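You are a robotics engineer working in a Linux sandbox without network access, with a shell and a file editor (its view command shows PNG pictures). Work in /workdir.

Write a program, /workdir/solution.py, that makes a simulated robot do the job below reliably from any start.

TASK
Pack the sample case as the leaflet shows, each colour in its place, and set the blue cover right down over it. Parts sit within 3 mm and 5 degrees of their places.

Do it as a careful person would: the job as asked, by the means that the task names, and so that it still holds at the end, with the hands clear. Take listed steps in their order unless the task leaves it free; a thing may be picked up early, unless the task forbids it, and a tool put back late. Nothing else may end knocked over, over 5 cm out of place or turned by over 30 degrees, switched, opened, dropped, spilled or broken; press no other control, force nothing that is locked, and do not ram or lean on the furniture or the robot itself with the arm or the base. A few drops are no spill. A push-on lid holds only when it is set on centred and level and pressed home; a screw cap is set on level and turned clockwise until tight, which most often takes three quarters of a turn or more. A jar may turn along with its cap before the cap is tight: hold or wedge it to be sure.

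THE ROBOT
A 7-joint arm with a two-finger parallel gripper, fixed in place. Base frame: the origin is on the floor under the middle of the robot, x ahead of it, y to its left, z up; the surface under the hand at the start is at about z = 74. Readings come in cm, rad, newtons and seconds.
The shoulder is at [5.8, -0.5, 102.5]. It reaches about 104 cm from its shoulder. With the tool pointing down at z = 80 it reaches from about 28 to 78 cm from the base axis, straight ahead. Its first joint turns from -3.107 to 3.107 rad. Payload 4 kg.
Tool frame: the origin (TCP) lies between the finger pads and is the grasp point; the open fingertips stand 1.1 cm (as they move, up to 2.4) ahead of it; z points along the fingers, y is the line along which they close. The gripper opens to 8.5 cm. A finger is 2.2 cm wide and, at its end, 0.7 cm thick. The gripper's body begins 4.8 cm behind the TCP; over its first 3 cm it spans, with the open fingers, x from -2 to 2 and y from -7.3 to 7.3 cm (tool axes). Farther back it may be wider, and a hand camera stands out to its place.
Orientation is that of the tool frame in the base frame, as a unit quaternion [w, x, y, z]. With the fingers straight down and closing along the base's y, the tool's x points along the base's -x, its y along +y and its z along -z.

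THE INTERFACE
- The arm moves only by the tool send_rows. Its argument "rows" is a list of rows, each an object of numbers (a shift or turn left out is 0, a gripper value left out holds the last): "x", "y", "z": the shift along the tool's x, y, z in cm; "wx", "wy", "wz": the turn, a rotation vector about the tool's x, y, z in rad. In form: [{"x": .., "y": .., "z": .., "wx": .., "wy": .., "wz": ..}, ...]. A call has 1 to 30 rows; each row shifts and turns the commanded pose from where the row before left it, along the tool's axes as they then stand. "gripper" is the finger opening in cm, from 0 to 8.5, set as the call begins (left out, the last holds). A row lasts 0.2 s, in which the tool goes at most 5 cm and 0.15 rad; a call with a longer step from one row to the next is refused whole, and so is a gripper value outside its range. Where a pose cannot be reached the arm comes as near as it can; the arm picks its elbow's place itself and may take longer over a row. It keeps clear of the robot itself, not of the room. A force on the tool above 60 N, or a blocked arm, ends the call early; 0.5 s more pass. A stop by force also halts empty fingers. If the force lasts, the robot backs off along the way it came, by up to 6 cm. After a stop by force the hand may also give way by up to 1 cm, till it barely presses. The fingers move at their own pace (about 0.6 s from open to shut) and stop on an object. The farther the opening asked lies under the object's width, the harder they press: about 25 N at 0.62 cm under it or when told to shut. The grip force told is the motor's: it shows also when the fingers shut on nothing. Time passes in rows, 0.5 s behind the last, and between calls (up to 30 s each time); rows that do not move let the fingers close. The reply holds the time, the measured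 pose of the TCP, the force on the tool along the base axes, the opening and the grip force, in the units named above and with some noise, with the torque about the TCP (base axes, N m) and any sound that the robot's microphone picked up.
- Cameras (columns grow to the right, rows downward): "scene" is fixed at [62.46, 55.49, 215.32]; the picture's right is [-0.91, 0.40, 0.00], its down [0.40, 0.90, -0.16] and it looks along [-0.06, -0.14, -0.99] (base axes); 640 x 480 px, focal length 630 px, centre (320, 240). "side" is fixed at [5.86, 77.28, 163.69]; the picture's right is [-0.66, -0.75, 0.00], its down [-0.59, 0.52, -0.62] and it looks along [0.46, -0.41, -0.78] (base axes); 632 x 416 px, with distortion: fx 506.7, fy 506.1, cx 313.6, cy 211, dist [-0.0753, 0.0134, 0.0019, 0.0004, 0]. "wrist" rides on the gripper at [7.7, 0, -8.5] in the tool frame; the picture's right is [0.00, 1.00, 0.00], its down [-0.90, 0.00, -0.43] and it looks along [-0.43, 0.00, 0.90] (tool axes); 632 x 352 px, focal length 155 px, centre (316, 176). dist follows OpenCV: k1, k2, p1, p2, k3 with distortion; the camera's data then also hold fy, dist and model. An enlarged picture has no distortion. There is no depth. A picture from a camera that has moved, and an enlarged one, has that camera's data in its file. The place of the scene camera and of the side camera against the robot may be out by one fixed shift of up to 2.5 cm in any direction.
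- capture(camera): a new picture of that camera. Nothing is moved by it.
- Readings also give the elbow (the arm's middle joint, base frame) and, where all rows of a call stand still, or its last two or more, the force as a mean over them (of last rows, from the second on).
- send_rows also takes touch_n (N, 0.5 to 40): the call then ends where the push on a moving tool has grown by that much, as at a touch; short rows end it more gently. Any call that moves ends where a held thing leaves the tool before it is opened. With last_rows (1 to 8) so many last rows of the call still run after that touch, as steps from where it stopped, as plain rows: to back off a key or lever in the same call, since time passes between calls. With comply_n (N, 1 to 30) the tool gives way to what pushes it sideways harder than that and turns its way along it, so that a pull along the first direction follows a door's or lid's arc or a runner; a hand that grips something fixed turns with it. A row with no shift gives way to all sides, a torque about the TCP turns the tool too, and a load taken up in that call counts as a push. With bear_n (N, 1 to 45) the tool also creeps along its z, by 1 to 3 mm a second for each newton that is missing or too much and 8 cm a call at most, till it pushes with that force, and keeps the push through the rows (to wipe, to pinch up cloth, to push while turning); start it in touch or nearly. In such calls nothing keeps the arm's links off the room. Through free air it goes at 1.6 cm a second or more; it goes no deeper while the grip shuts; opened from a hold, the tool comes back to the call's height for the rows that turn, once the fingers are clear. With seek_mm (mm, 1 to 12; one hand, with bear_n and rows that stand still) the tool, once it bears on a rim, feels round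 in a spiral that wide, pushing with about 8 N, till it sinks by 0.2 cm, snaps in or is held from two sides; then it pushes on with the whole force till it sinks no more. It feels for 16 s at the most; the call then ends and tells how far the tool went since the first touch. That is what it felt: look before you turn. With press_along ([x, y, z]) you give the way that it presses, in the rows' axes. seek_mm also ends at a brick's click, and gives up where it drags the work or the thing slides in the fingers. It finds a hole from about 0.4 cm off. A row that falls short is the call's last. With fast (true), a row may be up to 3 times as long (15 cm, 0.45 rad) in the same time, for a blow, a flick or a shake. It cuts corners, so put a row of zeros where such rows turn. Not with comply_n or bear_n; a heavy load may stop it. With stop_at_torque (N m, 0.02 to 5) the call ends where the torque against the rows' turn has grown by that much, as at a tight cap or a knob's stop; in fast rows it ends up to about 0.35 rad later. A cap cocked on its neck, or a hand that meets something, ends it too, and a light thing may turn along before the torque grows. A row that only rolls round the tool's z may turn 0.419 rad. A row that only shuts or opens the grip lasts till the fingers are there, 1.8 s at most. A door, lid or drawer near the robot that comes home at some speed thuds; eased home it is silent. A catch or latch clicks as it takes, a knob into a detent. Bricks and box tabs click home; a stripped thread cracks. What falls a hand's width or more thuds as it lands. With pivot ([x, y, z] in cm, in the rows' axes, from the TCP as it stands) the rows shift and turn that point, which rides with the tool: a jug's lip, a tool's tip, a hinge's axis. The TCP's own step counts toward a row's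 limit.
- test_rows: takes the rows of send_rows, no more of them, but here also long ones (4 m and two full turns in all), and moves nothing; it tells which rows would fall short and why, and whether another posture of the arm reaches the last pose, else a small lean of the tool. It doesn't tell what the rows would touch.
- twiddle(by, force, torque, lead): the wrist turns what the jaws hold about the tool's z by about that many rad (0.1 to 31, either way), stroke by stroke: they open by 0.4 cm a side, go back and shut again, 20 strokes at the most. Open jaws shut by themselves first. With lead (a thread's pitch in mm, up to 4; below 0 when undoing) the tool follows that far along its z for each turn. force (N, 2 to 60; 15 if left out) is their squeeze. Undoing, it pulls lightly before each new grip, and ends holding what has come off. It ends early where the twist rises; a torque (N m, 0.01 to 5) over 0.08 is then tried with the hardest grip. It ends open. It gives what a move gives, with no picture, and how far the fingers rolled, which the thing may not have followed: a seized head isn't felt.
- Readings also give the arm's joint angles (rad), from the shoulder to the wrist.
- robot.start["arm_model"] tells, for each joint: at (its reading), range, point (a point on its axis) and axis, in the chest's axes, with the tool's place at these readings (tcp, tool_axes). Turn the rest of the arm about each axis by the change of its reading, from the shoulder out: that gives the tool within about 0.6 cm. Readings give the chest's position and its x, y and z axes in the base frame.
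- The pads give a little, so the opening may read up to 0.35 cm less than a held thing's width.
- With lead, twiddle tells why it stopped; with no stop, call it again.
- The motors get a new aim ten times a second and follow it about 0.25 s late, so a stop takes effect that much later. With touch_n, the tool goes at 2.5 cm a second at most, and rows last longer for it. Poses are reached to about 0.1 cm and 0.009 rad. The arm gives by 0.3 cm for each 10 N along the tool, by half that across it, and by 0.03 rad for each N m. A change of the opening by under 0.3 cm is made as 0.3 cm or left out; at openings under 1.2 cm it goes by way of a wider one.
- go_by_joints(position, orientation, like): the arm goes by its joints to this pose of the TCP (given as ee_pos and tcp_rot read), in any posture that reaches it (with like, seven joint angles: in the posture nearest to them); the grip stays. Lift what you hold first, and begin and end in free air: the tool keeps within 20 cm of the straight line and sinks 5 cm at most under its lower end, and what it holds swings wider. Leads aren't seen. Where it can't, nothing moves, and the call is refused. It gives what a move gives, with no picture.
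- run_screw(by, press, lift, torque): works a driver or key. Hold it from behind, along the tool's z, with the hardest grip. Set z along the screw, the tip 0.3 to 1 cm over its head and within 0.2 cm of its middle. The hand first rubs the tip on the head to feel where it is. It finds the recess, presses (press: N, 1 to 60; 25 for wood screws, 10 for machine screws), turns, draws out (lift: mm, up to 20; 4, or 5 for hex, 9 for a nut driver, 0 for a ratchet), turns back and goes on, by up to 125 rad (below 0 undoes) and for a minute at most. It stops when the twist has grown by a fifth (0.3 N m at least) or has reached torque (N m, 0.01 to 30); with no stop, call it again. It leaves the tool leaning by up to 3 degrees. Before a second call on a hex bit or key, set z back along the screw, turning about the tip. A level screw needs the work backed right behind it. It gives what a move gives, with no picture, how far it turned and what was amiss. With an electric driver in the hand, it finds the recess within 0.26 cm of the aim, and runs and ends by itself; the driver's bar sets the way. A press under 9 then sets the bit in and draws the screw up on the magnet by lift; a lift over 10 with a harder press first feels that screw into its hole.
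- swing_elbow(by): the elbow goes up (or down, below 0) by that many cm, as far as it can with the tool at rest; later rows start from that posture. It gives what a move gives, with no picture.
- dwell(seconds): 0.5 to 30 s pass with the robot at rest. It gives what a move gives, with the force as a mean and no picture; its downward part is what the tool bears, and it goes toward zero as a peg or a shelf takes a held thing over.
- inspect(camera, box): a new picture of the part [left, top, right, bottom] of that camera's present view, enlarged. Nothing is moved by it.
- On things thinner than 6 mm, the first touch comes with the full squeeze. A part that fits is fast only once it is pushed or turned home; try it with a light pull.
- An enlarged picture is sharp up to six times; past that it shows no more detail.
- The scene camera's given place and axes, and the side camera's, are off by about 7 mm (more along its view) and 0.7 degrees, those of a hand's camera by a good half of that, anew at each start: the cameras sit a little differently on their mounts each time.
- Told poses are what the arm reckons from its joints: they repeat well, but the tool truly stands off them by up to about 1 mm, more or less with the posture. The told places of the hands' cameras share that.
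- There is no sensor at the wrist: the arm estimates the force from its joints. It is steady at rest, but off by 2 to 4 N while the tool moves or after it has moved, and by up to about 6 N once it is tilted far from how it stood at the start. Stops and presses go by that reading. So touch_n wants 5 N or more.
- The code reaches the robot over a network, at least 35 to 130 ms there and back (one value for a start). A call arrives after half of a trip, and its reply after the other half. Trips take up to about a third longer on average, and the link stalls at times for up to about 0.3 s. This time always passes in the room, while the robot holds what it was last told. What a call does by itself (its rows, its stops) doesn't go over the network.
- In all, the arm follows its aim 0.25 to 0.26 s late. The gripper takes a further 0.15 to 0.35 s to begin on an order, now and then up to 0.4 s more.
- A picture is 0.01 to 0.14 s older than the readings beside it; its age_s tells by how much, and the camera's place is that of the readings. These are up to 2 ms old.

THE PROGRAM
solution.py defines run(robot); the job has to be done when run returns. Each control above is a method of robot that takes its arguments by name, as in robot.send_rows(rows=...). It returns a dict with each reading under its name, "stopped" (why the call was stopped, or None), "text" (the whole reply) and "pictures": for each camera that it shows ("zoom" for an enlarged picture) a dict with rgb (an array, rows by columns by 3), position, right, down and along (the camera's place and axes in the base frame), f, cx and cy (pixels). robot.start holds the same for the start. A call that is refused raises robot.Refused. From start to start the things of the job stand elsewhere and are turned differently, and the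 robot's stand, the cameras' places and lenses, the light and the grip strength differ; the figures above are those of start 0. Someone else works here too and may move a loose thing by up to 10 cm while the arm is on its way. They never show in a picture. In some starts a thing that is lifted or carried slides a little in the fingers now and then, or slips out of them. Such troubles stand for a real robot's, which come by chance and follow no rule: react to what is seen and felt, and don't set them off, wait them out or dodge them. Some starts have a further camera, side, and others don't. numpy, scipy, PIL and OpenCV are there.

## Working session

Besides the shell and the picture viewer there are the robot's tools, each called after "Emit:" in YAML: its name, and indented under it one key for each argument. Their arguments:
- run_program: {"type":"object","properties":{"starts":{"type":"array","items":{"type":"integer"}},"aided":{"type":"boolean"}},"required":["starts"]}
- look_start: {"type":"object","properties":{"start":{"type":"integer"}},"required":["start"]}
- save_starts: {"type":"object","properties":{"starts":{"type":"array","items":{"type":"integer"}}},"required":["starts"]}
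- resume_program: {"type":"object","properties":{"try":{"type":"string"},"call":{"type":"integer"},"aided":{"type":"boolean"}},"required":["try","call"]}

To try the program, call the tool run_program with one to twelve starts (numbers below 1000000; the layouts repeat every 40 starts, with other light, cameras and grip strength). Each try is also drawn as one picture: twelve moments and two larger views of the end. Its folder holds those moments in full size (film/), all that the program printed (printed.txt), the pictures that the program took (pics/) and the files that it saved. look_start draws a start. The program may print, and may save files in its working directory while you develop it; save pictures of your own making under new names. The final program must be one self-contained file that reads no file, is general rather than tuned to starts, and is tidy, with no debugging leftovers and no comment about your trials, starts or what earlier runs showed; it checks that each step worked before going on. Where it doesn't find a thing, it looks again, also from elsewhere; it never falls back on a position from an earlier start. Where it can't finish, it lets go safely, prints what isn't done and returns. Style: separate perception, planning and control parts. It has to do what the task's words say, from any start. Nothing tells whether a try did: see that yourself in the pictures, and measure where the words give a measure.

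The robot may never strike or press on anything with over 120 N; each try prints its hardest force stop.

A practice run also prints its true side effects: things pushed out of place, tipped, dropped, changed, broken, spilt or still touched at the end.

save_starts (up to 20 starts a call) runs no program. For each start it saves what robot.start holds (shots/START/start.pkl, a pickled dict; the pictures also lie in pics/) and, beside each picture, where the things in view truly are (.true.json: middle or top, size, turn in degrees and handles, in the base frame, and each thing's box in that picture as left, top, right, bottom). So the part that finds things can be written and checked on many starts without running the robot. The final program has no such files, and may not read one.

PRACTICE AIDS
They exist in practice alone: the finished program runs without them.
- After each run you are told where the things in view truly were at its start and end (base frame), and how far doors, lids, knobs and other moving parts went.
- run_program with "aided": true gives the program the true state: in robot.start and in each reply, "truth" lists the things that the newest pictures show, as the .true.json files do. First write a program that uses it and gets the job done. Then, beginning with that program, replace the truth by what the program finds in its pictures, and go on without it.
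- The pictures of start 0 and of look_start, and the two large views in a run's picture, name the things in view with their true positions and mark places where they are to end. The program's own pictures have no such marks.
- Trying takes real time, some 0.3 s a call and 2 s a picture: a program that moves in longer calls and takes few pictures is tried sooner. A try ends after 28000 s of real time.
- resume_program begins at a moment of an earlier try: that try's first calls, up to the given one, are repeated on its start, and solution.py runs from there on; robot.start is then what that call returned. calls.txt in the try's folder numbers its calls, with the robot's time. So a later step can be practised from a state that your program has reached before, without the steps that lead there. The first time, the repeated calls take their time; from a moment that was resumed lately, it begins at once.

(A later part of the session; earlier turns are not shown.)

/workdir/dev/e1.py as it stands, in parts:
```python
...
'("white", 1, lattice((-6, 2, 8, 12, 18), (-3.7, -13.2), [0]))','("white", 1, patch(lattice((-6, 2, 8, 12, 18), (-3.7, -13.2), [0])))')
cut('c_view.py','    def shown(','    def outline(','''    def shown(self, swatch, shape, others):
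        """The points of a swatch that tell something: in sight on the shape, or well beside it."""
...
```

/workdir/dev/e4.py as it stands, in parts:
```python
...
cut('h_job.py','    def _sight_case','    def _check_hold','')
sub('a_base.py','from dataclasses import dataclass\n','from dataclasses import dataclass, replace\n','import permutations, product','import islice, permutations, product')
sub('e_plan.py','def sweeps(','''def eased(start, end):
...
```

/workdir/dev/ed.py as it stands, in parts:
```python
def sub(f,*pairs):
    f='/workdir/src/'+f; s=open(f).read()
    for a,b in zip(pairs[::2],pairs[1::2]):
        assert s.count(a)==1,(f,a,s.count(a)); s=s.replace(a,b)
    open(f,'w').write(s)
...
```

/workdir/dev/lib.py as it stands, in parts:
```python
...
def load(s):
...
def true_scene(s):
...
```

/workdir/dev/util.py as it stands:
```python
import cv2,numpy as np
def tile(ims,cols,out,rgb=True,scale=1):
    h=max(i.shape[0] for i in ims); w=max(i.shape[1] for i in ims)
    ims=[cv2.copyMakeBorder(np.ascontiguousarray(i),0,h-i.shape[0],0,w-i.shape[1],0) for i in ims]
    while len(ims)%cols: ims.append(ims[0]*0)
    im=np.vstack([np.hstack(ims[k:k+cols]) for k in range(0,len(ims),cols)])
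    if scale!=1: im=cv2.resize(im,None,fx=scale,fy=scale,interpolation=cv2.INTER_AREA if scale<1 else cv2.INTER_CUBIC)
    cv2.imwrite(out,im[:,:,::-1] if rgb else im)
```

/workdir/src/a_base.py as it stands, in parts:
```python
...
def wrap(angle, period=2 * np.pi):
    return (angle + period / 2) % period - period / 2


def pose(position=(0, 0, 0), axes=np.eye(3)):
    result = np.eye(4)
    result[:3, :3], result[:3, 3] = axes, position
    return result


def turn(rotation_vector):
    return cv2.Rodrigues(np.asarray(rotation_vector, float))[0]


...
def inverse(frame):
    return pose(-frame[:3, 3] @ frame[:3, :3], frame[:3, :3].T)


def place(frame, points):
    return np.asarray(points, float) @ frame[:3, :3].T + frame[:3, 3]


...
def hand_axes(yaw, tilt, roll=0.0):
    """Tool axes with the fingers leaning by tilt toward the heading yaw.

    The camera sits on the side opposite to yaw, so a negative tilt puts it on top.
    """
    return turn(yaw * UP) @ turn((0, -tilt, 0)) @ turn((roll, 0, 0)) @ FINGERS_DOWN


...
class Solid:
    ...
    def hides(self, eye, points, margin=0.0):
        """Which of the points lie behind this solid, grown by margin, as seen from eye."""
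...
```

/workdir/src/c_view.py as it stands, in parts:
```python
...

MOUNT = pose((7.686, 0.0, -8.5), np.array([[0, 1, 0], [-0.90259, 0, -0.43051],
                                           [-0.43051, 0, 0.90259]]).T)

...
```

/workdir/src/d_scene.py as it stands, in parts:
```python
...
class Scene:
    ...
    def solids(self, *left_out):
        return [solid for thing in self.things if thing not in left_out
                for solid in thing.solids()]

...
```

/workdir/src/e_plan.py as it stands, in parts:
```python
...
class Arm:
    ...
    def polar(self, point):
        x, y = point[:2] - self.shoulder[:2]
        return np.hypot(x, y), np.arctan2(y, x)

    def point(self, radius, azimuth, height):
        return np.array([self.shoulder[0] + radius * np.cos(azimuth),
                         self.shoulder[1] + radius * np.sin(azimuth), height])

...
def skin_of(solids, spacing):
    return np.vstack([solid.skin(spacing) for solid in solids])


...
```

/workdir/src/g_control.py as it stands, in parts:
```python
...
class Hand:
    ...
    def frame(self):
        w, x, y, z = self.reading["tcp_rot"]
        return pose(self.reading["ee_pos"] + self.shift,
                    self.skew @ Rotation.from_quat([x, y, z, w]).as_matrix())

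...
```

```bash
cd /workdir && cat src/h_job.py dev/trace.py dev/lib.py dev/ov.py dev/ed.py dev/build.sh
```

```text
class Changed(Trouble):
    """Things are not where the plan took them to be."""


def corners_of(solids):
    return skin_of(solids, 100.0)


class Packer:
    """Does the job, step by step, and checks each step."""
    # Radius, azimuth from the middle of the work area (degrees) and tilt of the survey's stops.
    SURVEY = [(38, 17, -10), (38, -38, -10), (64, -35, -20), (64, -8, -20), (64, 20, -20)]
    WIDER = [(64, 48, -20), (44, 62, -10), (50, 5, 0), (50, -22, 0), (44, -80, -10), (64, -62, -20)]

    def __init__(self, robot):
        self.arm = Arm(robot.start)
        self.hand, self.scene = Hand(robot, self.arm), Scene()
        self.planner = Planner(self.arm, self.scene)
        self.held, self.grasp = None, None
        overhead = robot.start["pictures"]["scene"]
        eye, along = np.array(overhead["position"]), np.array(overhead["along"])
        self.heading = self.arm.polar(eye + along * (NOMINAL_TABLE - eye[2]) / along[2])[1]

    # ---- moving about -------------------------------------------------------

    def _skin(self):
        skin = hand_skin(self.hand.opening)
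        if self.held:
            load = place(inverse(self.grasp.hand), skin_of(self.held.shape.solids, 2.0))
            skin = np.vstack([skin, load])
        return skin

    def _floor(self):
        """The height above which the hand and its load pass over everything but the leaflet."""
        tops = [self.scene.table + (7.0 if self.held is self.scene.cover else 9.2)]
        tops += [corners_of([solid])[:, 2].max()
                 for solid in self.scene.solids(self.scene.leaflet, self.held)]
        return max(tops) + 1.5

    def _aloft(self, frame):
        return aloft(frame, self._skin(), self._floor())

    def rise(self):
        top = self._aloft(self.hand.aim)
        if top[2, 3] > self.hand.aim[2, 3] + 0.05:
            self.hand.follow(eased(self.hand.aim, top))

    def travel(self, target, **options):
        """Go up, and over everything, to the place above target."""
        self.rise()
        target = self._aloft(target)
        if np.abs(target - self.hand.aim).max() < 1e-3:
            return
        frames = route(self.arm, self.hand.aim, target, self._skin(), self.scene.solids(self.held))
        if frames and self.hand.can_follow(frames):
            self.hand.follow(frames + [target], **options)
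            return
        high = max(self.scene.table + 34, target[2, 3])
        for end in (self.hand.aim, target):
            radius, azimuth = self.arm.polar(end[:3, 3])
            stop = pose(self.arm.point(min(radius, 62), azimuth, high), end[:3, :3])
            if end is target:
                self.hand.swing_to(stop)
            else:
                self.hand.go(stop)
        self.hand.go(target, **options)

    # ---- looking ------------------------------------------------------------

    def look_at(self, points, distance, facing=UP, spin=np.pi):
        """Bring the hand camera in front of the points and take a picture of them."""
        for frame in islice(viewpoints(self.arm, points, distance, self.scene.solids(self.held),
                                       self._floor() + 1.0, facing, spin), 1):
            self.travel(frame)
            return self.hand.picture(points)
        raise Trouble("there is no place to look from")

    def _survey_views(self, stops):
        views = []
        for radius, offset, tilt in stops:
            azimuth = self.heading + np.radians(offset)
            stop = pose(self.arm.point(radius, azimuth, self.scene.table + 34),
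                        hand_axes(azimuth + np.pi, np.radians(tilt)))
            if self.hand.elbow_up():
                self.travel(stop)
            else:
                self.hand.swing_to(stop)
            views.append(self.hand.picture(box=self.hand.window))
        return views

    def _search_missing(self, views, things, slack=0.05):
        for thing in things:
            if thing.frame is None and thing.kind == "card" and self.scene.rack.frame is not None:
                self.scene.search_rack(views)
            elif thing.frame is None:
                self.scene.search(views, thing, slack=slack)
        return [thing for thing in things if thing.frame is None]

    def survey(self):
        """Find all things, and on the way find out how the hand camera really sits."""
        scene = self.scene
        large = [scene.leaflet, scene.case, scene.cover, scene.rack]
        views = self._survey_views(self.SURVEY)
        wider = iter(self.WIDER)

        def find(things, slack):
            fresh = views
            while self._search_missing(fresh, things, slack):
                fresh = self._survey_views(islice(wider, 1))
                if not fresh:
                    return
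                views.extend(fresh)

        find(large, 0.7)
        if scene.case.frame is None or scene.leaflet.frame is None:
            raise Trouble("the case or the leaflet was not found")
        self._calibrate(views)
        for thing in (scene.leaflet, scene.cover, scene.rack):
            if thing.frame is not None:
                scene.search(views, thing, corners_of(thing.solids()).mean(0), 14.0)
        find(scene.parts, 0.05)

    def _calibrate(self, survey_views):
        case, views = self.scene.case, []
        for side, spin in ((1.2, 4.4), (-1.2, 1.9), (np.pi, np.pi), (0.0, 1.0), (2.4, 5.2)):
            azimuth = self.arm.polar(case.frame[:3, 3])[1] + np.pi + side
            facing = unit(UP + 0.55 * np.array([np.cos(azimuth), np.sin(azimuth), 0]))
            views.append(self.look_at(corners_of(case.solids()), 27.0, facing, spin))
            before = case.frame
            if not self.scene.search(views[-1:], case, case.frame[:3, 3], 3.0, 0.7):
                self.find_again(case, 0.7)
            if np.linalg.norm(case.frame[:2, 3] - before[:2, 3]) > 2.0:
                views, survey_views = views[-1:], []
        found = calibrate(views + survey_views, self.scene)
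        if found is None:
            raise Trouble("the hand camera could not be calibrated")
        self.hand.mount_error, case.frame, _ = found
        self.scene.table = case.frame[2, 3]
        for view in survey_views:
            view.correct(self.hand.mount_error)

    def read_leaflet(self):
        for distance, rise, spin in ((36, 0.4, np.pi), (30, 0.0, 2.4), (42, 0.9, 3.9)):
            sheet = self.scene.leaflet.frame @ SHEET_ON_EASEL
            views = [self.look_at(place(sheet, rectangle((40, 21), (0, -2, 0))), distance,
                                  unit(sheet[:3, 2] + rise * UP), spin)]
            for size, middle in (((26, 6), (4, 5.5, 0)), ((12, 8), (-13, -8, 0))):
                views.append(self.hand.picture(place(sheet, rectangle(size, middle))))
            if self.scene.read_leaflet(views):
                return
            self.scene.search(views[:1], self.scene.leaflet, sheet[:3, 3], 25.0)
        raise Trouble("the leaflet could not be read")

    def find_again(self, thing, slack=0.05):
        """Search for a thing round the place where it was last known, then everywhere."""
        last = corners_of(thing.solids()).mean(0)
        last[2] = self.scene.table
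        self.hand.grip(8.5)
        for distance, spin in ((30, np.pi), (42, 1.7), (42, 4.6)):
            view = self.look_at(last + 0.45 * distance * spokes(8), distance, UP, spin)
            if self.scene.search([view], thing, last, distance, slack):
                return
        for stop in self.SURVEY + self.WIDER:
            if self.scene.search(self._survey_views([stop]), thing, slack=slack):
                return
        thing.frame = None
        raise Trouble(f"the {thing} was not found")

    def _check_surroundings(self, view, middle, *left_out):
        """See that the loose things near middle are where they were. Tells which are not."""
        moved = []
        for thing in (self.scene.case, self.scene.cover, *self.scene.parts):
            if (thing.frame is not None and not thing.packed and thing not in left_out
                    and clearance(middle, thing.solids()) < 10
                    and self.scene.share_in_view(view, thing) > 0.5
                    and not self.scene.confirm(view, thing, 0.6)):
                moved.append(thing)
        return moved

    # ---- taking and setting down ----------------------------------------------

    def _holds(self):
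        return abs(self.hand.opening - self.grasp.width + 0.1) < min(0.45, self.grasp.width / 2)

    def take(self, thing, grasp, frame):
        """Pick a thing up. frame is the one of its equivalent frames that the grasp is meant for."""
        hand, scene = self.hand, self.scene
        thing.frame = frame
        self.rise()
        hand.grip(grasp.approach)
        self.travel(frame @ grasp.hand)
        middle = place(frame, grasp.contact)
        view = hand.picture(middle + (16 if thing is scene.cover else 9) * spokes(8))
        moved = self._check_surroundings(view, middle, thing)
        if not scene.confirm(view, thing, 0.6):
            moved.append(thing)
        for other in moved:
            if not scene.search([view], other, other.frame[:3, 3], 14.0):
                self.find_again(other)
        if moved:
            raise Changed(f"the {moved[0]} has moved")

        target = thing.frame @ grasp.hand
        above = raised(target, corners_of(thing.solids())[:, 2].max() + 0.8
                       - place(target, finger_skin(grasp.approach))[:, 2].min())
        hand.go(raised(target, hand.aim[2, 3] - target[2, 3]))
        if hand.feel(above, 12, 0.5) or hand.feel(target, 10, 0.3):
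            self.rise()
            raise Changed(f"the fingers met something on their way to the {thing}")
        hand.grip(0.0)
        pads = inverse(hand.frame) @ thing.frame
        self.held, self.grasp = thing, replace(grasp, hand=inverse(centred(pads, grasp)))
        result = self._holds() and self._measure_hold(hand.picture(corners_of(thing.solids())))
        if not result:
            self.let_go()
            raise Changed(f"the {thing} was not grasped well")
        thing.packed = False
        self.rise()

    def _measure_hold(self, view):
        result = self.scene.in_hand(view, self.held, self.grasp)
        if result.support < 0.35:
            return False
        self.held.frame = result.frame
        self.grasp = replace(self.grasp, hand=inverse(result.frame) @ view.hand)
        return True

    def let_go(self):
        self.held.frame = self.hand.frame @ inverse(self.grasp.hand)
        self.hand.grip(max(self.grasp.release, self.hand.opening + 0.4))
        self.held = None
        self.rise()

    def _gap(self, goal):
        """How far the held thing is above goal."""
        return (self.hand.frame @ inverse(self.grasp.hand))[2, 3] - goal[2, 3]

    def _check_hold(self, view):
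        if not self._holds() or not self._measure_hold(view):
            raise Trouble(f"the {self.held} is not held as it should be")

    def insert(self, seat):
        """Bring the held thing to seat, which is given in the case's frame, and let go of it."""
        hand, scene, thing = self.hand, self.scene, self.held
        depth = PEG[2] if thing.kind == "reel" else BLOCK[2]

        def target(height):
            return raised(scene.case.frame @ seat, height) @ self.grasp.hand

        if thing is scene.cover:
            self.hand.aim, aim = self._aloft(target(0)), self.hand.aim
            stop = self.planner.sidelong(thing, self.grasp, self.hand.aim, self._floor())
            self.hand.aim = aim
            self.travel(stop)
        else:
            self.travel(target(0))
        thing.frame = hand.frame @ inverse(self.grasp.hand)
        view = hand.picture(corners_of(scene.case.solids() + thing.solids()))
        self._check_hold(view)
        if not (scene.confirm(view, scene.case, 0.6)
                or scene.search([view], scene.case, scene.case.frame[:3, 3], 14.0)):
            raise Trouble("the case was not seen")
        self.travel(target(0))
        if hand.feel(target(depth + 0.5), 12, 0.5):
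            raise Trouble(f"the {thing} met something above its place")
        for attempt in range(4):
            thing.frame = hand.frame @ inverse(self.grasp.hand)
            near = place(scene.case.frame @ seat, 4.5 * spokes(8) + depth * UP)
            view = hand.picture(np.vstack([corners_of(thing.solids()), near]))
            self._check_hold(view)
            if thing is not scene.cover:
                result = fit([view], scene._looks(scene.case)[0], scene.case.frame,
                             (0.15, 0.15, 0.01, 0.0003, 0.0003, 0.004),
                             scene._looks(scene.case)[1], 0.25)
                if result.support > 0.5:
                    scene.put(scene.case, result.frame)
            hand.go(target(depth + 0.4))
            hand.feel(target(-0.3), 8, 0.1)
            if self._gap(scene.case.frame @ seat) < 0.2:
                break
            hand.go(target(depth + 0.5), 0.5)
        else:
            raise Trouble(f"the {thing} would not go in")
        self.let_go()
        thing.frame = scene.case.frame @ seat
        thing.packed = True
        view = hand.picture(corners_of(scene.case.solids() + thing.solids()))
        scene.confirm(view, scene.case, 0.4)
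        scene.confirm(view, thing, 0.4, (0.15, 0.15, 0.3, 0.05, 0.05, 0.03))

    def pack(self, thing):
        for attempt in range(3):
            try:
                goal = self.scene.case.frame @ thing.seat_in_case()
                cost, grasp, taken, seated = self.planner.transfer(thing, goal)
                if grasp is None:
                    raise Trouble(f"the {thing} is out of reach")
                seat = inverse(self.scene.case.frame) @ seated
                self.take(thing, grasp, taken)
                self.insert(seat)
                return
            except Changed as trouble:
                print(trouble)


def run(robot):
    packer = Packer(robot)
    packer.survey()
    packer.read_leaflet()
    scene = packer.scene
    for part in sorted(scene.parts, key=lambda part: (list(PALETTE).index(part.kind), part.seat)):
        packer.pack(part)
    packer.pack(scene.cover)


# ---------------- development trace (not part of the final program) ----------------
import pickle,time,traceback,io,sys
np.set_printoptions(precision=3,suppress=True,linewidth=200)
_T=open('trace.txt','w'); _PICS=[]; _S={'truth':{},'t':0,'packer':None,'n':0}
def _log(*a): print(*a,file=_T,flush=True)
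def _tname(t): return {'bobbin':f'{t.colour} silk bobbin','card':f'{t.colour} wool card','reel':f'{t.colour} braid reel','case':'sample case','cover':'case cover'}.get(t.kind)
def _terr(t):
    tr=_S['truth'].get(_tname(t))
    if tr is None or t.frame is None: return ''
    h={'bobbin':2.6,'card':2.8,'reel':1.0,'case':2.5,'cover':4.6}[t.kind]
    return f"truth-err {place(t.frame,(0,0,h))-tr['centre']} tilt {tr['tilt']}"
_View=View
class View(_View):
    def __init__(s,picture,mount_error=np.zeros(6),opening=None):
        _View.__init__(s,picture,mount_error,opening); s.n=len(_PICS); P=_S['packer']
        _PICS.append(dict(pic={k:(cv2.imencode('.png',v)[1] if k=='rgb' else v) for k,v in picture.items()},mount=mount_error,opening=opening,fits=[],truth=dict(_S['truth']),
            things=[(t.kind,t.colour,t.frame,t.seat,t.packed) for t in P.scene.things],table=P.scene.table,held=P.held and (str(P.held),P.grasp.__dict__)))
        _log(f'  picture {s.n} zoom {s.focal/155:.1f}')
def _wrap(cls,name,show):
    f=getattr(cls,name)
    def g(self,*a,**k):
        t0=time.process_time()
        r=f(self,*a,**k); show(self,a,k,r,time.process_time()-t0); return r
    setattr(cls,name,g)
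def _pre(cls,name,show):
    f=getattr(cls,name)
    def g(self,*a,**k): show(self,a,k); return f(self,*a,**k)
    setattr(cls,name,g)
_q=lambda r:'FAIL' if not r else f'sup {r.support:.2f} view {r.in_view:.2f} col {r.colour:.2f}'
_fit=fit
def fit(views,shape,frame,spread,others=(),reach=.4,anchor=None):
    r=_fit(views,shape,frame,spread,others,reach,anchor); _S['last']=r
    for v in views:
        p,_,_,seen=v.outline(shape.moved(r.frame),[*others,*v.screens]); _PICS[v.n]['fits'].append((v.project(p[seen]).astype('f2'),r.support))
    return r
_wrap(Scene,'search',lambda s,a,k,r,t:_log('  search',a[1],_q(r),_terr(a[1]) if r else '',f'{t:.1f}s'))
def _confirm(f):
    def g(s,view,thing,*a,**k):
        b=thing.frame; r=f(s,view,thing,*a,**k); _log('  confirm',thing,_q(r),_q(_S['last']) if not r else step_between(b,thing.frame),_terr(thing)); return r
    return g
Scene.confirm=_confirm(Scene.confirm)
_wrap(Scene,'in_hand',lambda s,a,k,r,t:_log('  in_hand',a[1],_q(r),step_between(a[0].hand@inverse(a[2].hand),r.frame),_terr(Thing(a[1].kind,a[1].colour,r.frame)),f'{t:.1f}s'))
_wrap(Scene,'read_leaflet',lambda s,a,k,r,t:_log('  leaflet',r,[(str(p),p.seat) for p in s.parts]))
_wrap(Planner,'transfer',lambda s,a,k,r,t:_log('PLAN',a[0],f'cost {r[0]:.2f}',r[1] and (np.degrees(hand_angles(r[1].hand)).round(),r[1].contact),f'{t:.1f}s'))
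_cal=calibrate
def calibrate(*a): r=_cal(*a); _log('calibrate',r and (r[0],r[1][:3,3],r[2:])); return r
def _sent(s,a,k,r,t):
    R=s.reading; e=step_between(a[0][-1],s.frame); e=np.r_[a[0][-1][:3,:3]@e[:3],a[0][-1][:3,:3]@e[3:]]
    _log(f"    #{_S['n']} t{R['time']:.1f} rows {len(a[0])} {k or ''} at {s.frame[:3,3].round(2)} err {e} F {np.round(R['wrist_force'],1)} w {R['width']}",(r or '')[:70],*[l for l in R['text'].split('\n') if 'sound' in l.lower() or 'heard' in l.lower()])
_wrap(Hand,'_send',_sent)
_wrap(Hand,'swing_to',lambda s,a,k,r,t:_log('    swing',s.frame[:3,3],s.reading['joint angles']))
_wrap(Hand,'can_follow',lambda s,a,k,r,t:r or _log('    cannot follow'))
for _n in ('take','insert','let_go','find_again','survey','read_leaflet','set_aside','inspect'):
    if hasattr(Packer,_n): _pre(Packer,_n,lambda s,a,k,n=_n:_log(n.upper(),*[x for x in a if isinstance(x,Thing)]))
_pre(Packer,'__init__',lambda s,a,k:_S.update(packer=s))
_pre(Trouble,'__init__',lambda s,a,k:_log('TROUBLE',*a))
class _Robot:
    def __init__(s,r): s._r=r
    def __getattr__(s,n):
        f=getattr(s._r,n)
        if not callable(f) or n=='Refused': return f
        def g(**k):
            r=f(**k); _S['n']+=1
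            if r.get('truth') and r.get('pictures'): _S['truth']={t['name']:t for t in r['truth']}
            return r
        return g
_run=run
def run(robot):
    t0=time.time()
    try: _run(_Robot(robot))
    except Exception: _log(traceback.format_exc()); print(traceback.format_exc()[-300:])
    finally: pickle.dump(_PICS,open('pics.pkl','wb')); _log('END real',round(time.time()-t0),'cpu',round(time.process_time()))
import sys,pickle,glob,json,time; sys.path.insert(0,'/workdir/dev')
from util import *
import os
for _f in sorted(glob.glob('/workdir/src/*.py')): exec(compile(open(_f).read(),_f,'exec'))
np.set_printoptions(precision=3,suppress=True,linewidth=170)
def truth0(s):
    R={}
    for f in glob.glob(f'/workdir/shots/{s}/pics/*.true.json'):
        T=json.load(open(f)); T=T if isinstance(T,list) else T.get('things',T)
        R.update({t['name']:t for t in T})
    return R
def tname(t):
    return {'bobbin':f'{t.colour} silk bobbin','card':f'{t.colour} wool card','reel':f'{t.colour} braid reel','case':'sample case','cover':'case cover','leaflet':'leaflet'}[t.kind]
def img(v): return np.ascontiguousarray((v.colours*255).clip(0,255).astype('u1'))
def draw(im,v,shape,others=(),col=(0,255,0),k=1):
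    p,n,c,seen=v.outline(shape,others)
    for u,ok in zip(v.project(p),seen):
        if abs(u).max()<3000: cv2.circle(im,tuple(int(x) for x in (u*k-.5)*16),12,col if ok else (255,0,255),-1,cv2.LINE_AA,4)
    return im
def tframe(t): return upright([*t['centre'][:2],t['foot_top_z'][0]],np.radians(t['yaw']))
def dimfit(items,build,p0,free,reach=.15,iters=6,pose_free=(0,1,5),verbose=True):
    """items: [(views,frame,others)], build(p)->Shape with stable row order. Fits named dims."""
    p=dict(p0); F=[it[1] for it in items]
    def pts(v,sh):
        points,along,side,rounding,contrast=np.split(sh.edges,[3,6,9,10],axis=1)
        sight=points-v.eye; ac=np.cross(along,sight); span=np.linalg.norm(ac,axis=1,keepdims=True)
        ac=unit(ac)*np.sign((ac*side).sum(1,keepdims=True)); g=np.clip(rounding/span,0,.9)
        return points+rounding*(np.sqrt(1-g*g)*ac-g*unit(sight-(sight*along).sum(1)[:,None]*along))
    for it in range(iters):
        M=[]; sh=build(p); rc=reach*(1-.7*it/iters)
        for k,(V,_,oth) in enumerate(items):
            s=sh.moved(F[k])
            for v in V:
                P,N,C,seen=v.outline(s,[*oth,*v.screens]); seen&=v.frames(P)
                if seen.sum()<5: continue
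                A=pts(v,s); idx=np.array([np.abs(A-q).sum(1).argmin() for q in P[seen]])
                off,ok=find_edges(v,P[seen],N[seen],C[seen],max(2,rc*v.pixels_per_cm(P[seen].mean(0))))
                M.append((k,v,idx[ok],(v.project(P[seen])+off[:,None]*N[seen])[ok],N[seen][ok]))
        n=len(pose_free)
        def fr(z,k): d=np.zeros(6); d[list(pose_free)]=z[len(free)+n*k:len(free)+n*k+n]; return nudged(F[k],d)
        def res(z):
            s=build({**p,**dict(zip(free,z))}); S=[s.moved(fr(z,k)) for k in range(len(F))]
            return np.concatenate([((v.project(pts(v,S[k])[i])-q)*N).sum(1) for k,v,i,q,N in M]+[3*(z[:len(free)]-[p0[f] for f in free]),z[len(free):]])
        r=least_squares(res,np.r_[[p[f] for f in free],np.zeros(n*len(F))],loss='cauchy',f_scale=.6)
        p.update(zip(free,r.x)); F=[fr(r.x,k) for k in range(len(F))]
    if verbose: print({k:round(float(p[k]),3) for k in free},'med px',np.median(abs(r.fun)).round(2),len(r.fun))
    return p,F
def load(s):
    if s==2:
        L=pickle.load(open('/workdir/runs/007_start2/log.pkl','rb')); TR=truth0(2)
        V=[View(l[2]['pictures']['zoom'],opening=l[1]['width']) for l in L[:17]]; C=V[:7]
    else:
        LOG,TR=pickle.load(open(f'/workdir/runs/009_start{s}/log.pkl','rb'))
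        V=C=[View(p,opening=8.5) for t,p in LOG if t in('calib','survey')]
    sc=Scene(); sc.case.frame=tframe(TR['sample case'])
    m,Cf,e=calibrate(C,sc)
    for v in V: v.correct(m)
    for th in sc.things:
        if tname(th) in TR if th.kind not in('rack','leaflet') else 0: th.frame=tframe(TR[tname(th)])
    sc.case.frame=Cf
    return V,sc,TR
ORDER={'bobbin':['blue','yellow','red','green','orange','purple'],'card':['brown','cream','teal','pink'],'reel':['green','red']}
def true_scene(s):
    TR=truth0(s); sc=Scene()
    for th in sc.things:
        if th.kind!='rack' and tname(th) in TR: th.frame=tframe(TR[tname(th)])
        if th.kind in ORDER: th.seat=ORDER[th.kind].index(th.colour)
    if sc.leaflet.frame is not None: sc.leaflet.frame=sc.leaflet.frame@pose((0,-9.55,0))
    P=np.array([c.frame[:3,3] for c in sc.parts if c.kind=='card' and c.frame is not None]); d=P[-1]-P[0]
    sc.rack.frame=upright([*P.mean(0)[:2],74],np.arctan2(d[1],d[0]))
    return sc,Arm(pickle.load(open(f'/workdir/shots/{s}/start.pkl','rb')))
# usage: ov.py rundir n [n...] : pictures with the last fits drawn
import sys,pickle; sys.path.insert(0,'/workdir/dev')
from util import *
P=pickle.load(open(sys.argv[1]+'/pics.pkl','rb')); ims=[]
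for a in sys.argv[2:]:
    for n in (range(int(a.split('-')[0]),int(a.split('-')[1])+1) if '-' in a else [int(a)]):
        if n>=len(P): continue
        im=cv2.imdecode(P[n]['pic']['rgb'],1)
        for k,(uv,s) in enumerate(P[n]['fits'][-4:]):
            for u in uv.astype(float):
                if abs(u).max()<3000: cv2.circle(im,tuple(int(x) for x in (u-.5)*16),11,[(0,255,0),(255,255,0),(0,255,255),(255,0,255)][k],-1,cv2.LINE_AA,4)
        cv2.putText(im,str(n),(5,22),0,.8,(255,255,255),2); ims.append(im)
tile(ims,min(3,len(ims)),'/workdir/dev/out/a.png')
def sub(f,*pairs):
    f='/workdir/src/'+f; s=open(f).read()
    for a,b in zip(pairs[::2],pairs[1::2]):
        assert s.count(a)==1,(f,a,s.count(a)); s=s.replace(a,b)
    open(f,'w').write(s)
def cut(f,a,b,new):
    f='/workdir/src/'+f; s=open(f).read(); i=s.index(a); j=s.index(b,i) if b else len(s)
    open(f,'w').write(s[:i]+new+s[j:])
#!/bin/bash
# usage: build.sh [extra files...]
cd /workdir; cat src/*.py "$@" > solution.py; python3 -c "import ast;ast.parse(open('/workdir/solution.py').read())" && wc -l solution.py
```

```bash
cd /workdir && cat > dev/p1.py <<'EOF'
from ed import *
sub('a_base.py','''    return pose(-frame[:3, 3] @ frame[:3, :3], frame[:3, :3].T)''','''    return np.linalg.inv(frame)''')
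sub('c_view.py','''MOUNT = pose((7.686, 0.0, -8.5), np.array([[0, 1, 0], [-0.90259, 0, -0.43051],
                                           [-0.43051, 0, 0.90259]]).T)''','''MOUNT = pose((7.686, 0.0, -8.5), turn((0, -0.44506, 0)) @ turn((0, 0, np.pi / 2)))''')
sub('h_job.py','''SURVEY = [(38, 17, -10), (38, -38, -10), (64, -35, -20), (64, -8, -20), (64, 20, -20)]''','''SURVEY = [(36, 17, 0), (36, -38, 0), (64, -35, -20), (64, -8, -20), (64, 20, -20)]''')
EOF
cd dev && python3 p1.py && python3 -c "
from lib import *
print(MOUNT)
" && cat /workdir/runs/010_start0/trace.txt | head -60
```

```text
[[ 0.    -0.903 -0.431  7.686]
 [ 1.     0.     0.     0.   ]
 [ 0.    -0.431  0.903 -8.5  ]
 [ 0.     0.     0.     1.   ]]
SURVEY
    swing [ 28.63  30.52 108.03] [0.819, 0.045, -0.117, 1.719, 0.007, 1.203, -0.005]
  picture 0 zoom 2.0
    #4 t10.9 rows 12  at [ 43.9   -1.13 107.96] err [-0.072 -0.082 -0.042  0.005  0.    -0.004] F [ 0.9  1.8 -0.3] w 8.52 
  picture 1 zoom 2.0
    #7 t13.6 rows 9  at [ 70.     1.56 107.94] err [ 0.032 -0.033 -0.06  -0.002 -0.     0.001] F [ 0.2 -1.1  0.6] w 8.52 
  picture 2 zoom 2.0
    #10 t16.6 rows 10  at [ 62.21  30.43 107.95] err [-0.059 -0.028 -0.054 -0.004 -0.001  0.003] F [2.  0.5 0.4] w 8.52 
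  picture 3 zoom 2.0
    #13 t19.5 rows 10  at [ 41.3   53.21 108.03] err [-0.073 -0.111  0.029 -0.002  0.     0.001] F [ 1.6 -0.5  1.6] w 8.52 
  picture 4 zoom 2.0
  search leaflet sup 0.97 view 0.74 col 0.97  1.1s
  search case sup 0.99 view 1.00 col 0.88 truth-err [-0.14   0.105 -0.018] tilt 0 4.9s
  search cover sup 0.98 view 0.76 col 0.98 truth-err [-0.239  0.086 -0.194] tilt 0 0.5s
  search rack sup 0.88 view 1.00 col 0.84  2.8s
    #16 t33.0 rows 17  at [56.01 11.41 89.34] err [-0.115 -0.083 -0.165  0.001  0.005 -0.001] F [0.2 0.  0.5] w 8.52 
  picture 5 zoom 2.2
  search case sup 0.96 view 1.00 col 0.84 truth-err [-0.083 -0.128  0.028] tilt 0 0.2s
    #19 t38.7 rows 23  at [42.86 35.7  89.48] err [-0.093  0.019 -0.086 -0.002  0.003 -0.004] F [-1.8 -1.1 -1. ] w 8.52 
  picture 6 zoom 1.9
  search case sup 1.00 view 1.00 col 0.91 truth-err [-0.021  0.054 -0.055] tilt 0 0.2s
    #22 t43.2 rows 18  at [54.49 28.12 93.43] err [-0.059 -0.016 -0.055  0.001 -0.003 -0.006] F [-0.2  0.8 -0.5] w 8.52 
  picture 7 zoom 2.5
  search case sup 0.98 view 1.00 col 0.88 truth-err [-0.204 -0.065  0.049] tilt 0 0.2s
    #25 t49.9 rows 28  at [52.24 24.62 95.92] err [-0.073 -0.048 -0.02  -0.002  0.005 -0.   ] F [ 1.2  0.6 -0.8] w 8.52 
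  picture 8 zoom 2.2
  search case sup 0.96 view 1.00 col 0.89 truth-err [0.107 0.019 0.069] tilt 0 0.2s
    #28 t56.9 rows 30  at [60.71 17.29 90.87] err [-0.098 -0.011 -0.062  0.004  0.002  0.002] F [-0.8 -0.1  1.5] w 8.52 
    #29 t59.4 rows 9  at [62.75 14.89 89.49] err [-0.122 -0.038 -0.102  0.003  0.002 -0.004] F [-1.   1.3 -0.9] w 8.52 
  picture 9 zoom 1.9
  search case sup 1.00 view 1.00 col 0.83 truth-err [-0.018 -0.154  0.02 ] tilt 0 0.2s
calibrate (array([ 0.099, -0.007, -0.048,  0.003,  0.   , -0.001]), array([51.272, 27.163, 74.064]), (np.float64(1.2905399988350947),))
  search leaflet sup 0.98 view 0.93 col 0.96  0.4s
  search cover sup 0.96 view 0.76 col 0.98 truth-err [-0.079 -0.01   0.01 ] tilt 0 0.3s
  search rack sup 0.91 view 0.86 col 0.93  0.8s
  search red bobbin sup 0.81 view 1.00 col 0.99 truth-err [-0.09   0.038  0.063] tilt 0 0.4s
  search orange bobbin sup 0.69 view 1.00 col 0.97 truth-err [-0.077  0.054  0.06 ] tilt 0 0.4s
  search yellow bobbin sup 0.80 view 1.00 col 0.92 truth-err [-0.035 -0.078  0.058] tilt 0 0.2s
  search green bobbin sup 0.77 view 1.00 col 0.94 truth-err [-0.102 -0.114  0.062] tilt 0 0.3s
  search blue bobbin sup 0.60 view 1.00 col 1.00 truth-err [-0.047 -0.182  0.063] tilt 0 1.1s
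  search purple bobbin sup 0.92 view 1.00 col 0.99 truth-err [-0.086  0.042  0.063] tilt 0 0.3s
  search red reel sup 1.00 view 1.00 col 1.00 truth-err [-0.041  0.008  0.057] tilt 0 0.3s
  search green reel FAIL  0.3s
    #32 t70.2 rows 24  at [ 12.07  63.58 107.98] err [-0.132 -0.103 -0.088 -0.001 -0.002  0.   ] F [0.2 0.8 1.3] w 8.52 
  picture 10 zoom 2.0
  search green reel FAIL  0.0s
    #35 t74.2 rows 9  at [ -0.53  43.47 108.07] err [-0.065 -0.044  0.006  0.004 -0.001 -0.002] F [0.  1.1 1.3] w 8.52 
  picture 11 zoom 2.0
  search green reel FAIL  0.0s
    #38 t78.4 rows 16  at [ 43.44  33.   108.06] err [-0.036 -0.075 -0.006 -0.     0.    -0.001] F [-0.2 -0.3  0.1] w 8.52 
  picture 12 zoom 2.0
  search green reel FAIL  0.1s
    #41 t80.9 rows 8  at [ 54.36  12.34 107.95] err [-0.047 -0.113 -0.118  0.005 -0.002  0.003] F [-0.3  0.1 -0.3] w 8.52 
  picture 13 zoom 2.0
  search green reel sup 0.68 view 0.49 col 0.74 truth-err [ 0.774 19.9    1.765] tilt 0 0.1s
READ_LEAFLET
    #44 t83.2 rows 7  at [ 60.04  17.3  103.46] err [-0.057 -0.036 -0.106 -0.002 -0.003  0.002] F [ 3.3 -0.2  1.3] w 8.52 
  picture 14 zoom 2.7
  picture 15 zoom 4.3
  picture 16 zoom 6.0
```

```bash
cd /workdir && python3 dev/ov.py runs/010_start0 0-8
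```

```text
(no output)
```

View /workdir/dev/out/a.png

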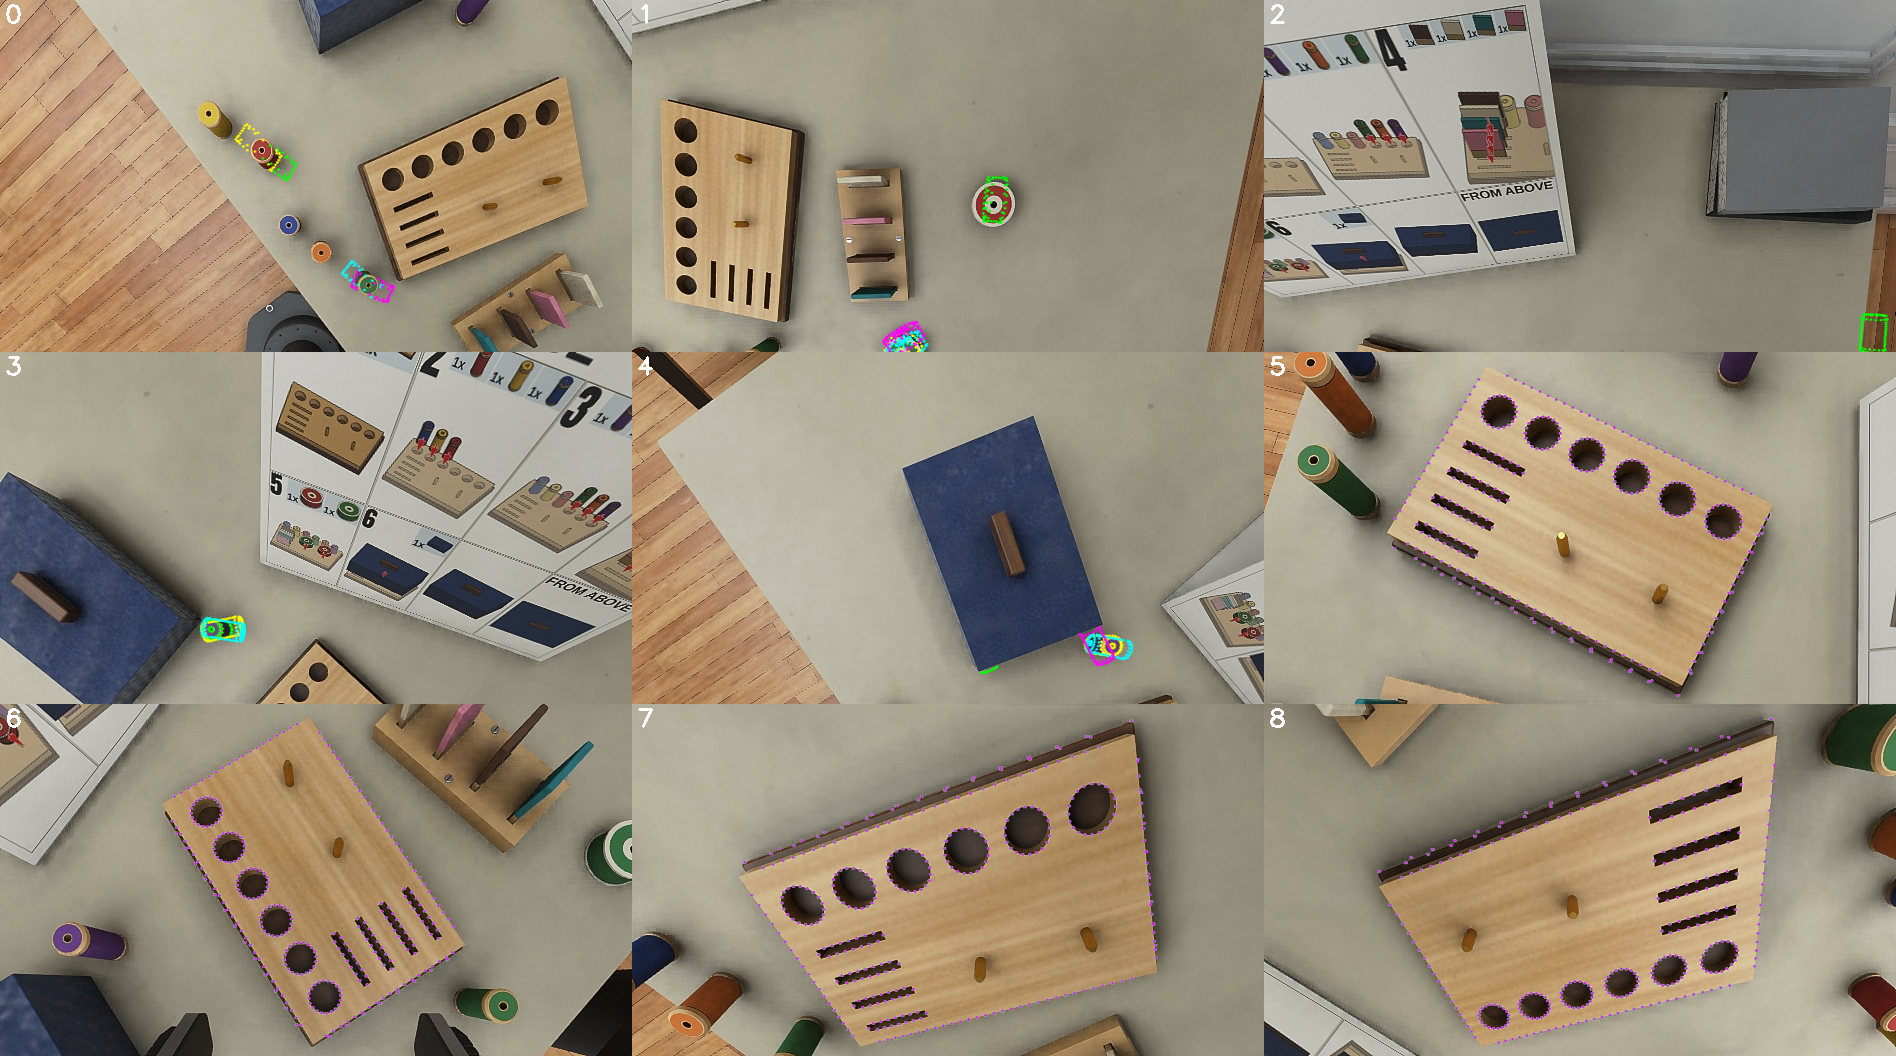

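```bash
cd /workdir/dev && cat > t10.py <<'EOF'
from lib import *
L=[]
for s in range(40):
    sc,arm=true_scene(s); st=pickle.load(open(f'/workdir/shots/{s}/start.pkl','rb')); o=st['pictures']['scene']; eye,al=np.array(o['position']),np.array(o['along'])
    h=arm.polar(eye+al*(74-eye[2])/al[2])[1]; L.append((s,sc,arm,h))
P=np.array([(arm.polar(t.frame[:3,3])[0],np.degrees(wrap(arm.polar(t.frame[:3,3])[1]-h))) for s,sc,arm,h in L for t in sc.parts if t.frame is not None]); print(np.percentile(P,[0,1,5,50,95,99,100],axis=0))
def cover(stops,H=34):
    bad=[]
    for s,sc,arm,h in L:
        C=[pose(arm.point(r,h+np.radians(o),74+H),hand_axes(h+np.radians(o)+np.pi,np.radians(t)))@MOUNT for r,o,t in stops]
        for t in sc.things:
            if t.frame is None or t.kind=='card': continue
            pts=skin_of(t.solids(),2.0 if t in sc.parts else 5.0); best=0
            for c in C:
                l=place(inverse(c),pts); u=np.array([316,176])+155*l[:,:2]/l[:,2:]
                ok=((u>(160,23))&(u<(472,195))).all(1)
                for so in sc.solids(t): ok&=~so.hides(c[:3,3],pts,-.05)
                best=max(best,ok.mean())
            if best<(0.85 if t in sc.parts else .6): bad.append((s,str(t),round(best,2)))
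    return bad
for stops in ([(38,17,0),(38,-38,0),(62,-35,-15),(62,-8,-15),(62,20,-15)],[(38,20,0),(38,-10,0),(38,-42,0),(62,-42,-15),(62,-10,-15),(62,22,-15)],[(40,22,0),(40,-42,0),(62,-42,-15),(62,-10,-15),(62,22,-15),(40,-10,0)]):
    b=cover(stops); print(len(b),b)
EOF
python3 t10.py
```

```text
[[ 26.727 -65.574]
 [ 30.632 -57.112]
 [ 35.96  -45.561]
 [ 54.917 -17.255]
 [ 75.064  27.776]
 [ 83.954  33.891]
 [ 92.606  42.392]]
5 [(1, 'cover', np.float64(0.52)), (3, 'cover', np.float64(0.47)), (26, 'cover', np.float64(0.51)), (27, 'cover', np.float64(0.6)), (37, 'cover', np.float64(0.5))]
4 [(1, 'cover', np.float64(0.54)), (3, 'cover', np.float64(0.48)), (26, 'cover', np.float64(0.55)), (37, 'cover', np.float64(0.51))]
4 [(1, 'cover', np.float64(0.54)), (3, 'cover', np.float64(0.48)), (26, 'cover', np.float64(0.55)), (37, 'cover', np.float64(0.51))]
```

```bash
cd /workdir/dev && sed -i 's/^for stops in .*/for stops in ([(40,17,0),(40,-38,0),(62,-38,-22),(62,-9,-22),(62,20,-22)],[(40,20,0),(40,-10,0),(40,-42,0),(62,-42,-22),(62,-10,-22),(62,22,-22)]):/' t10.py && python3 t10.py
```

```text
[[ 26.727 -65.574]
 [ 30.632 -57.112]
 [ 35.96  -45.561]
 [ 54.917 -17.255]
 [ 75.064  27.776]
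 [ 83.954  33.891]
 [ 92.606  42.392]]
0 []
0 []
```

```bash
cd /workdir && cat > dev/p1.py <<'EOF'
from ed import *
sub('h_job.py','''SURVEY = [(36, 17, 0), (36, -38, 0), (64, -35, -20), (64, -8, -20), (64, 20, -20)]''','''SURVEY = [(40, 17, 0), (40, -38, 0), (62, -38, -22), (62, -9, -22), (62, 20, -22)]''')
EOF
cd dev && python3 p1.py && cd .. && dev/build.sh dev/trace.py
```

```text
1753 solution.py
```

Emit:
run_program:
  starts: [0]
  aided: true

```text
start 0: the program ran to its end; ended at 111 s after 67 calls; force stops 0; side effects: case silk blue is still touched; picture: runs/011_start0/film.png
truly, at the start (base frame, cm): sample case middle [51.3, 27.2, 76.5], turned -14.0 degrees; blue silk bobbin middle [29.8, 37.3, 76.6], turned 95.0 degrees; yellow silk bobbin middle [30.0, 51.8, 76.6], turned 44.0 degrees; red silk bobbin middle [32.4, 45.5, 76.6], turned 70.0 degrees; green silk bobbin middle [33.4, 25.5, 76.6], turned -158.0 degrees; orange silk bobbin middle [31.0, 32.3, 76.6], turned -165.0 degrees; purple silk bobbin middle [60.3, 44.0, 76.6], turned 76.0 degrees; pink wool card middle [50.8, 8.5, 77.3], turned -90.0 degrees; teal wool card middle [41.8, 8.5, 77.3], turned -90.0 degrees; cream wool card middle [55.3, 8.5, 77.3], turned -90.0 degrees; brown wool card middle [46.3, 8.5, 77.3], turned -90.0 degrees; green braid reel middle [32.1, 5.7, 75.0], turned -143.0 degrees; red braid reel middle [52.3, -7.2, 75.0], turned -79.0 degrees; case cover middle [54.9, 61.4, 78.6], turned -102.0 degrees
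truly, at the end (base frame, cm): sample case middle [51.3, 27.2, 76.5], turned -14.0 degrees; blue silk bobbin middle [43.3, 34.1, 79.8], turned 79.0 degrees; yellow silk bobbin middle [30.0, 51.8, 76.6], turned 44.0 degrees; red silk bobbin middle [32.4, 45.5, 76.6], turned 70.0 degrees; green silk bobbin middle [33.4, 25.5, 76.6], turned -158.0 degrees; orange silk bobbin middle [31.0, 32.3, 76.6], turned -165.0 degrees; purple silk bobbin middle [60.3, 44.0, 76.6], turned 76.0 degrees; pink wool card middle [50.8, 8.5, 77.3], turned -90.0 degrees; teal wool card middle [41.8, 8.5, 77.3], turned -90.0 degrees; cream wool card middle [55.3, 8.5, 77.3], turned -90.0 degrees; brown wool card middle [46.3, 8.5, 77.3], turned -90.0 degrees; green braid reel middle [32.1, 5.7, 75.0], turned -143.0 degrees; red braid reel middle [52.3, -7.2, 75.0], turned -79.0 degrees; case cover middle [54.9, 61.4, 78.6], turned -102.0 degrees; leaflet middle [83.9, 24.5, 87.3], turned -80.0 degrees
"solution.py", line 1708, in g
    def g(self,*a,**k): show(self,a,k); return f(self,*a,**k)
                                               ~^^^^^^^^^^^^^
  File "solution.py", line 1649, in insert
    raise Trouble(f"the {thing} would not go in")
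<run_path>.Trouble: the blue bobbin would not go in
```

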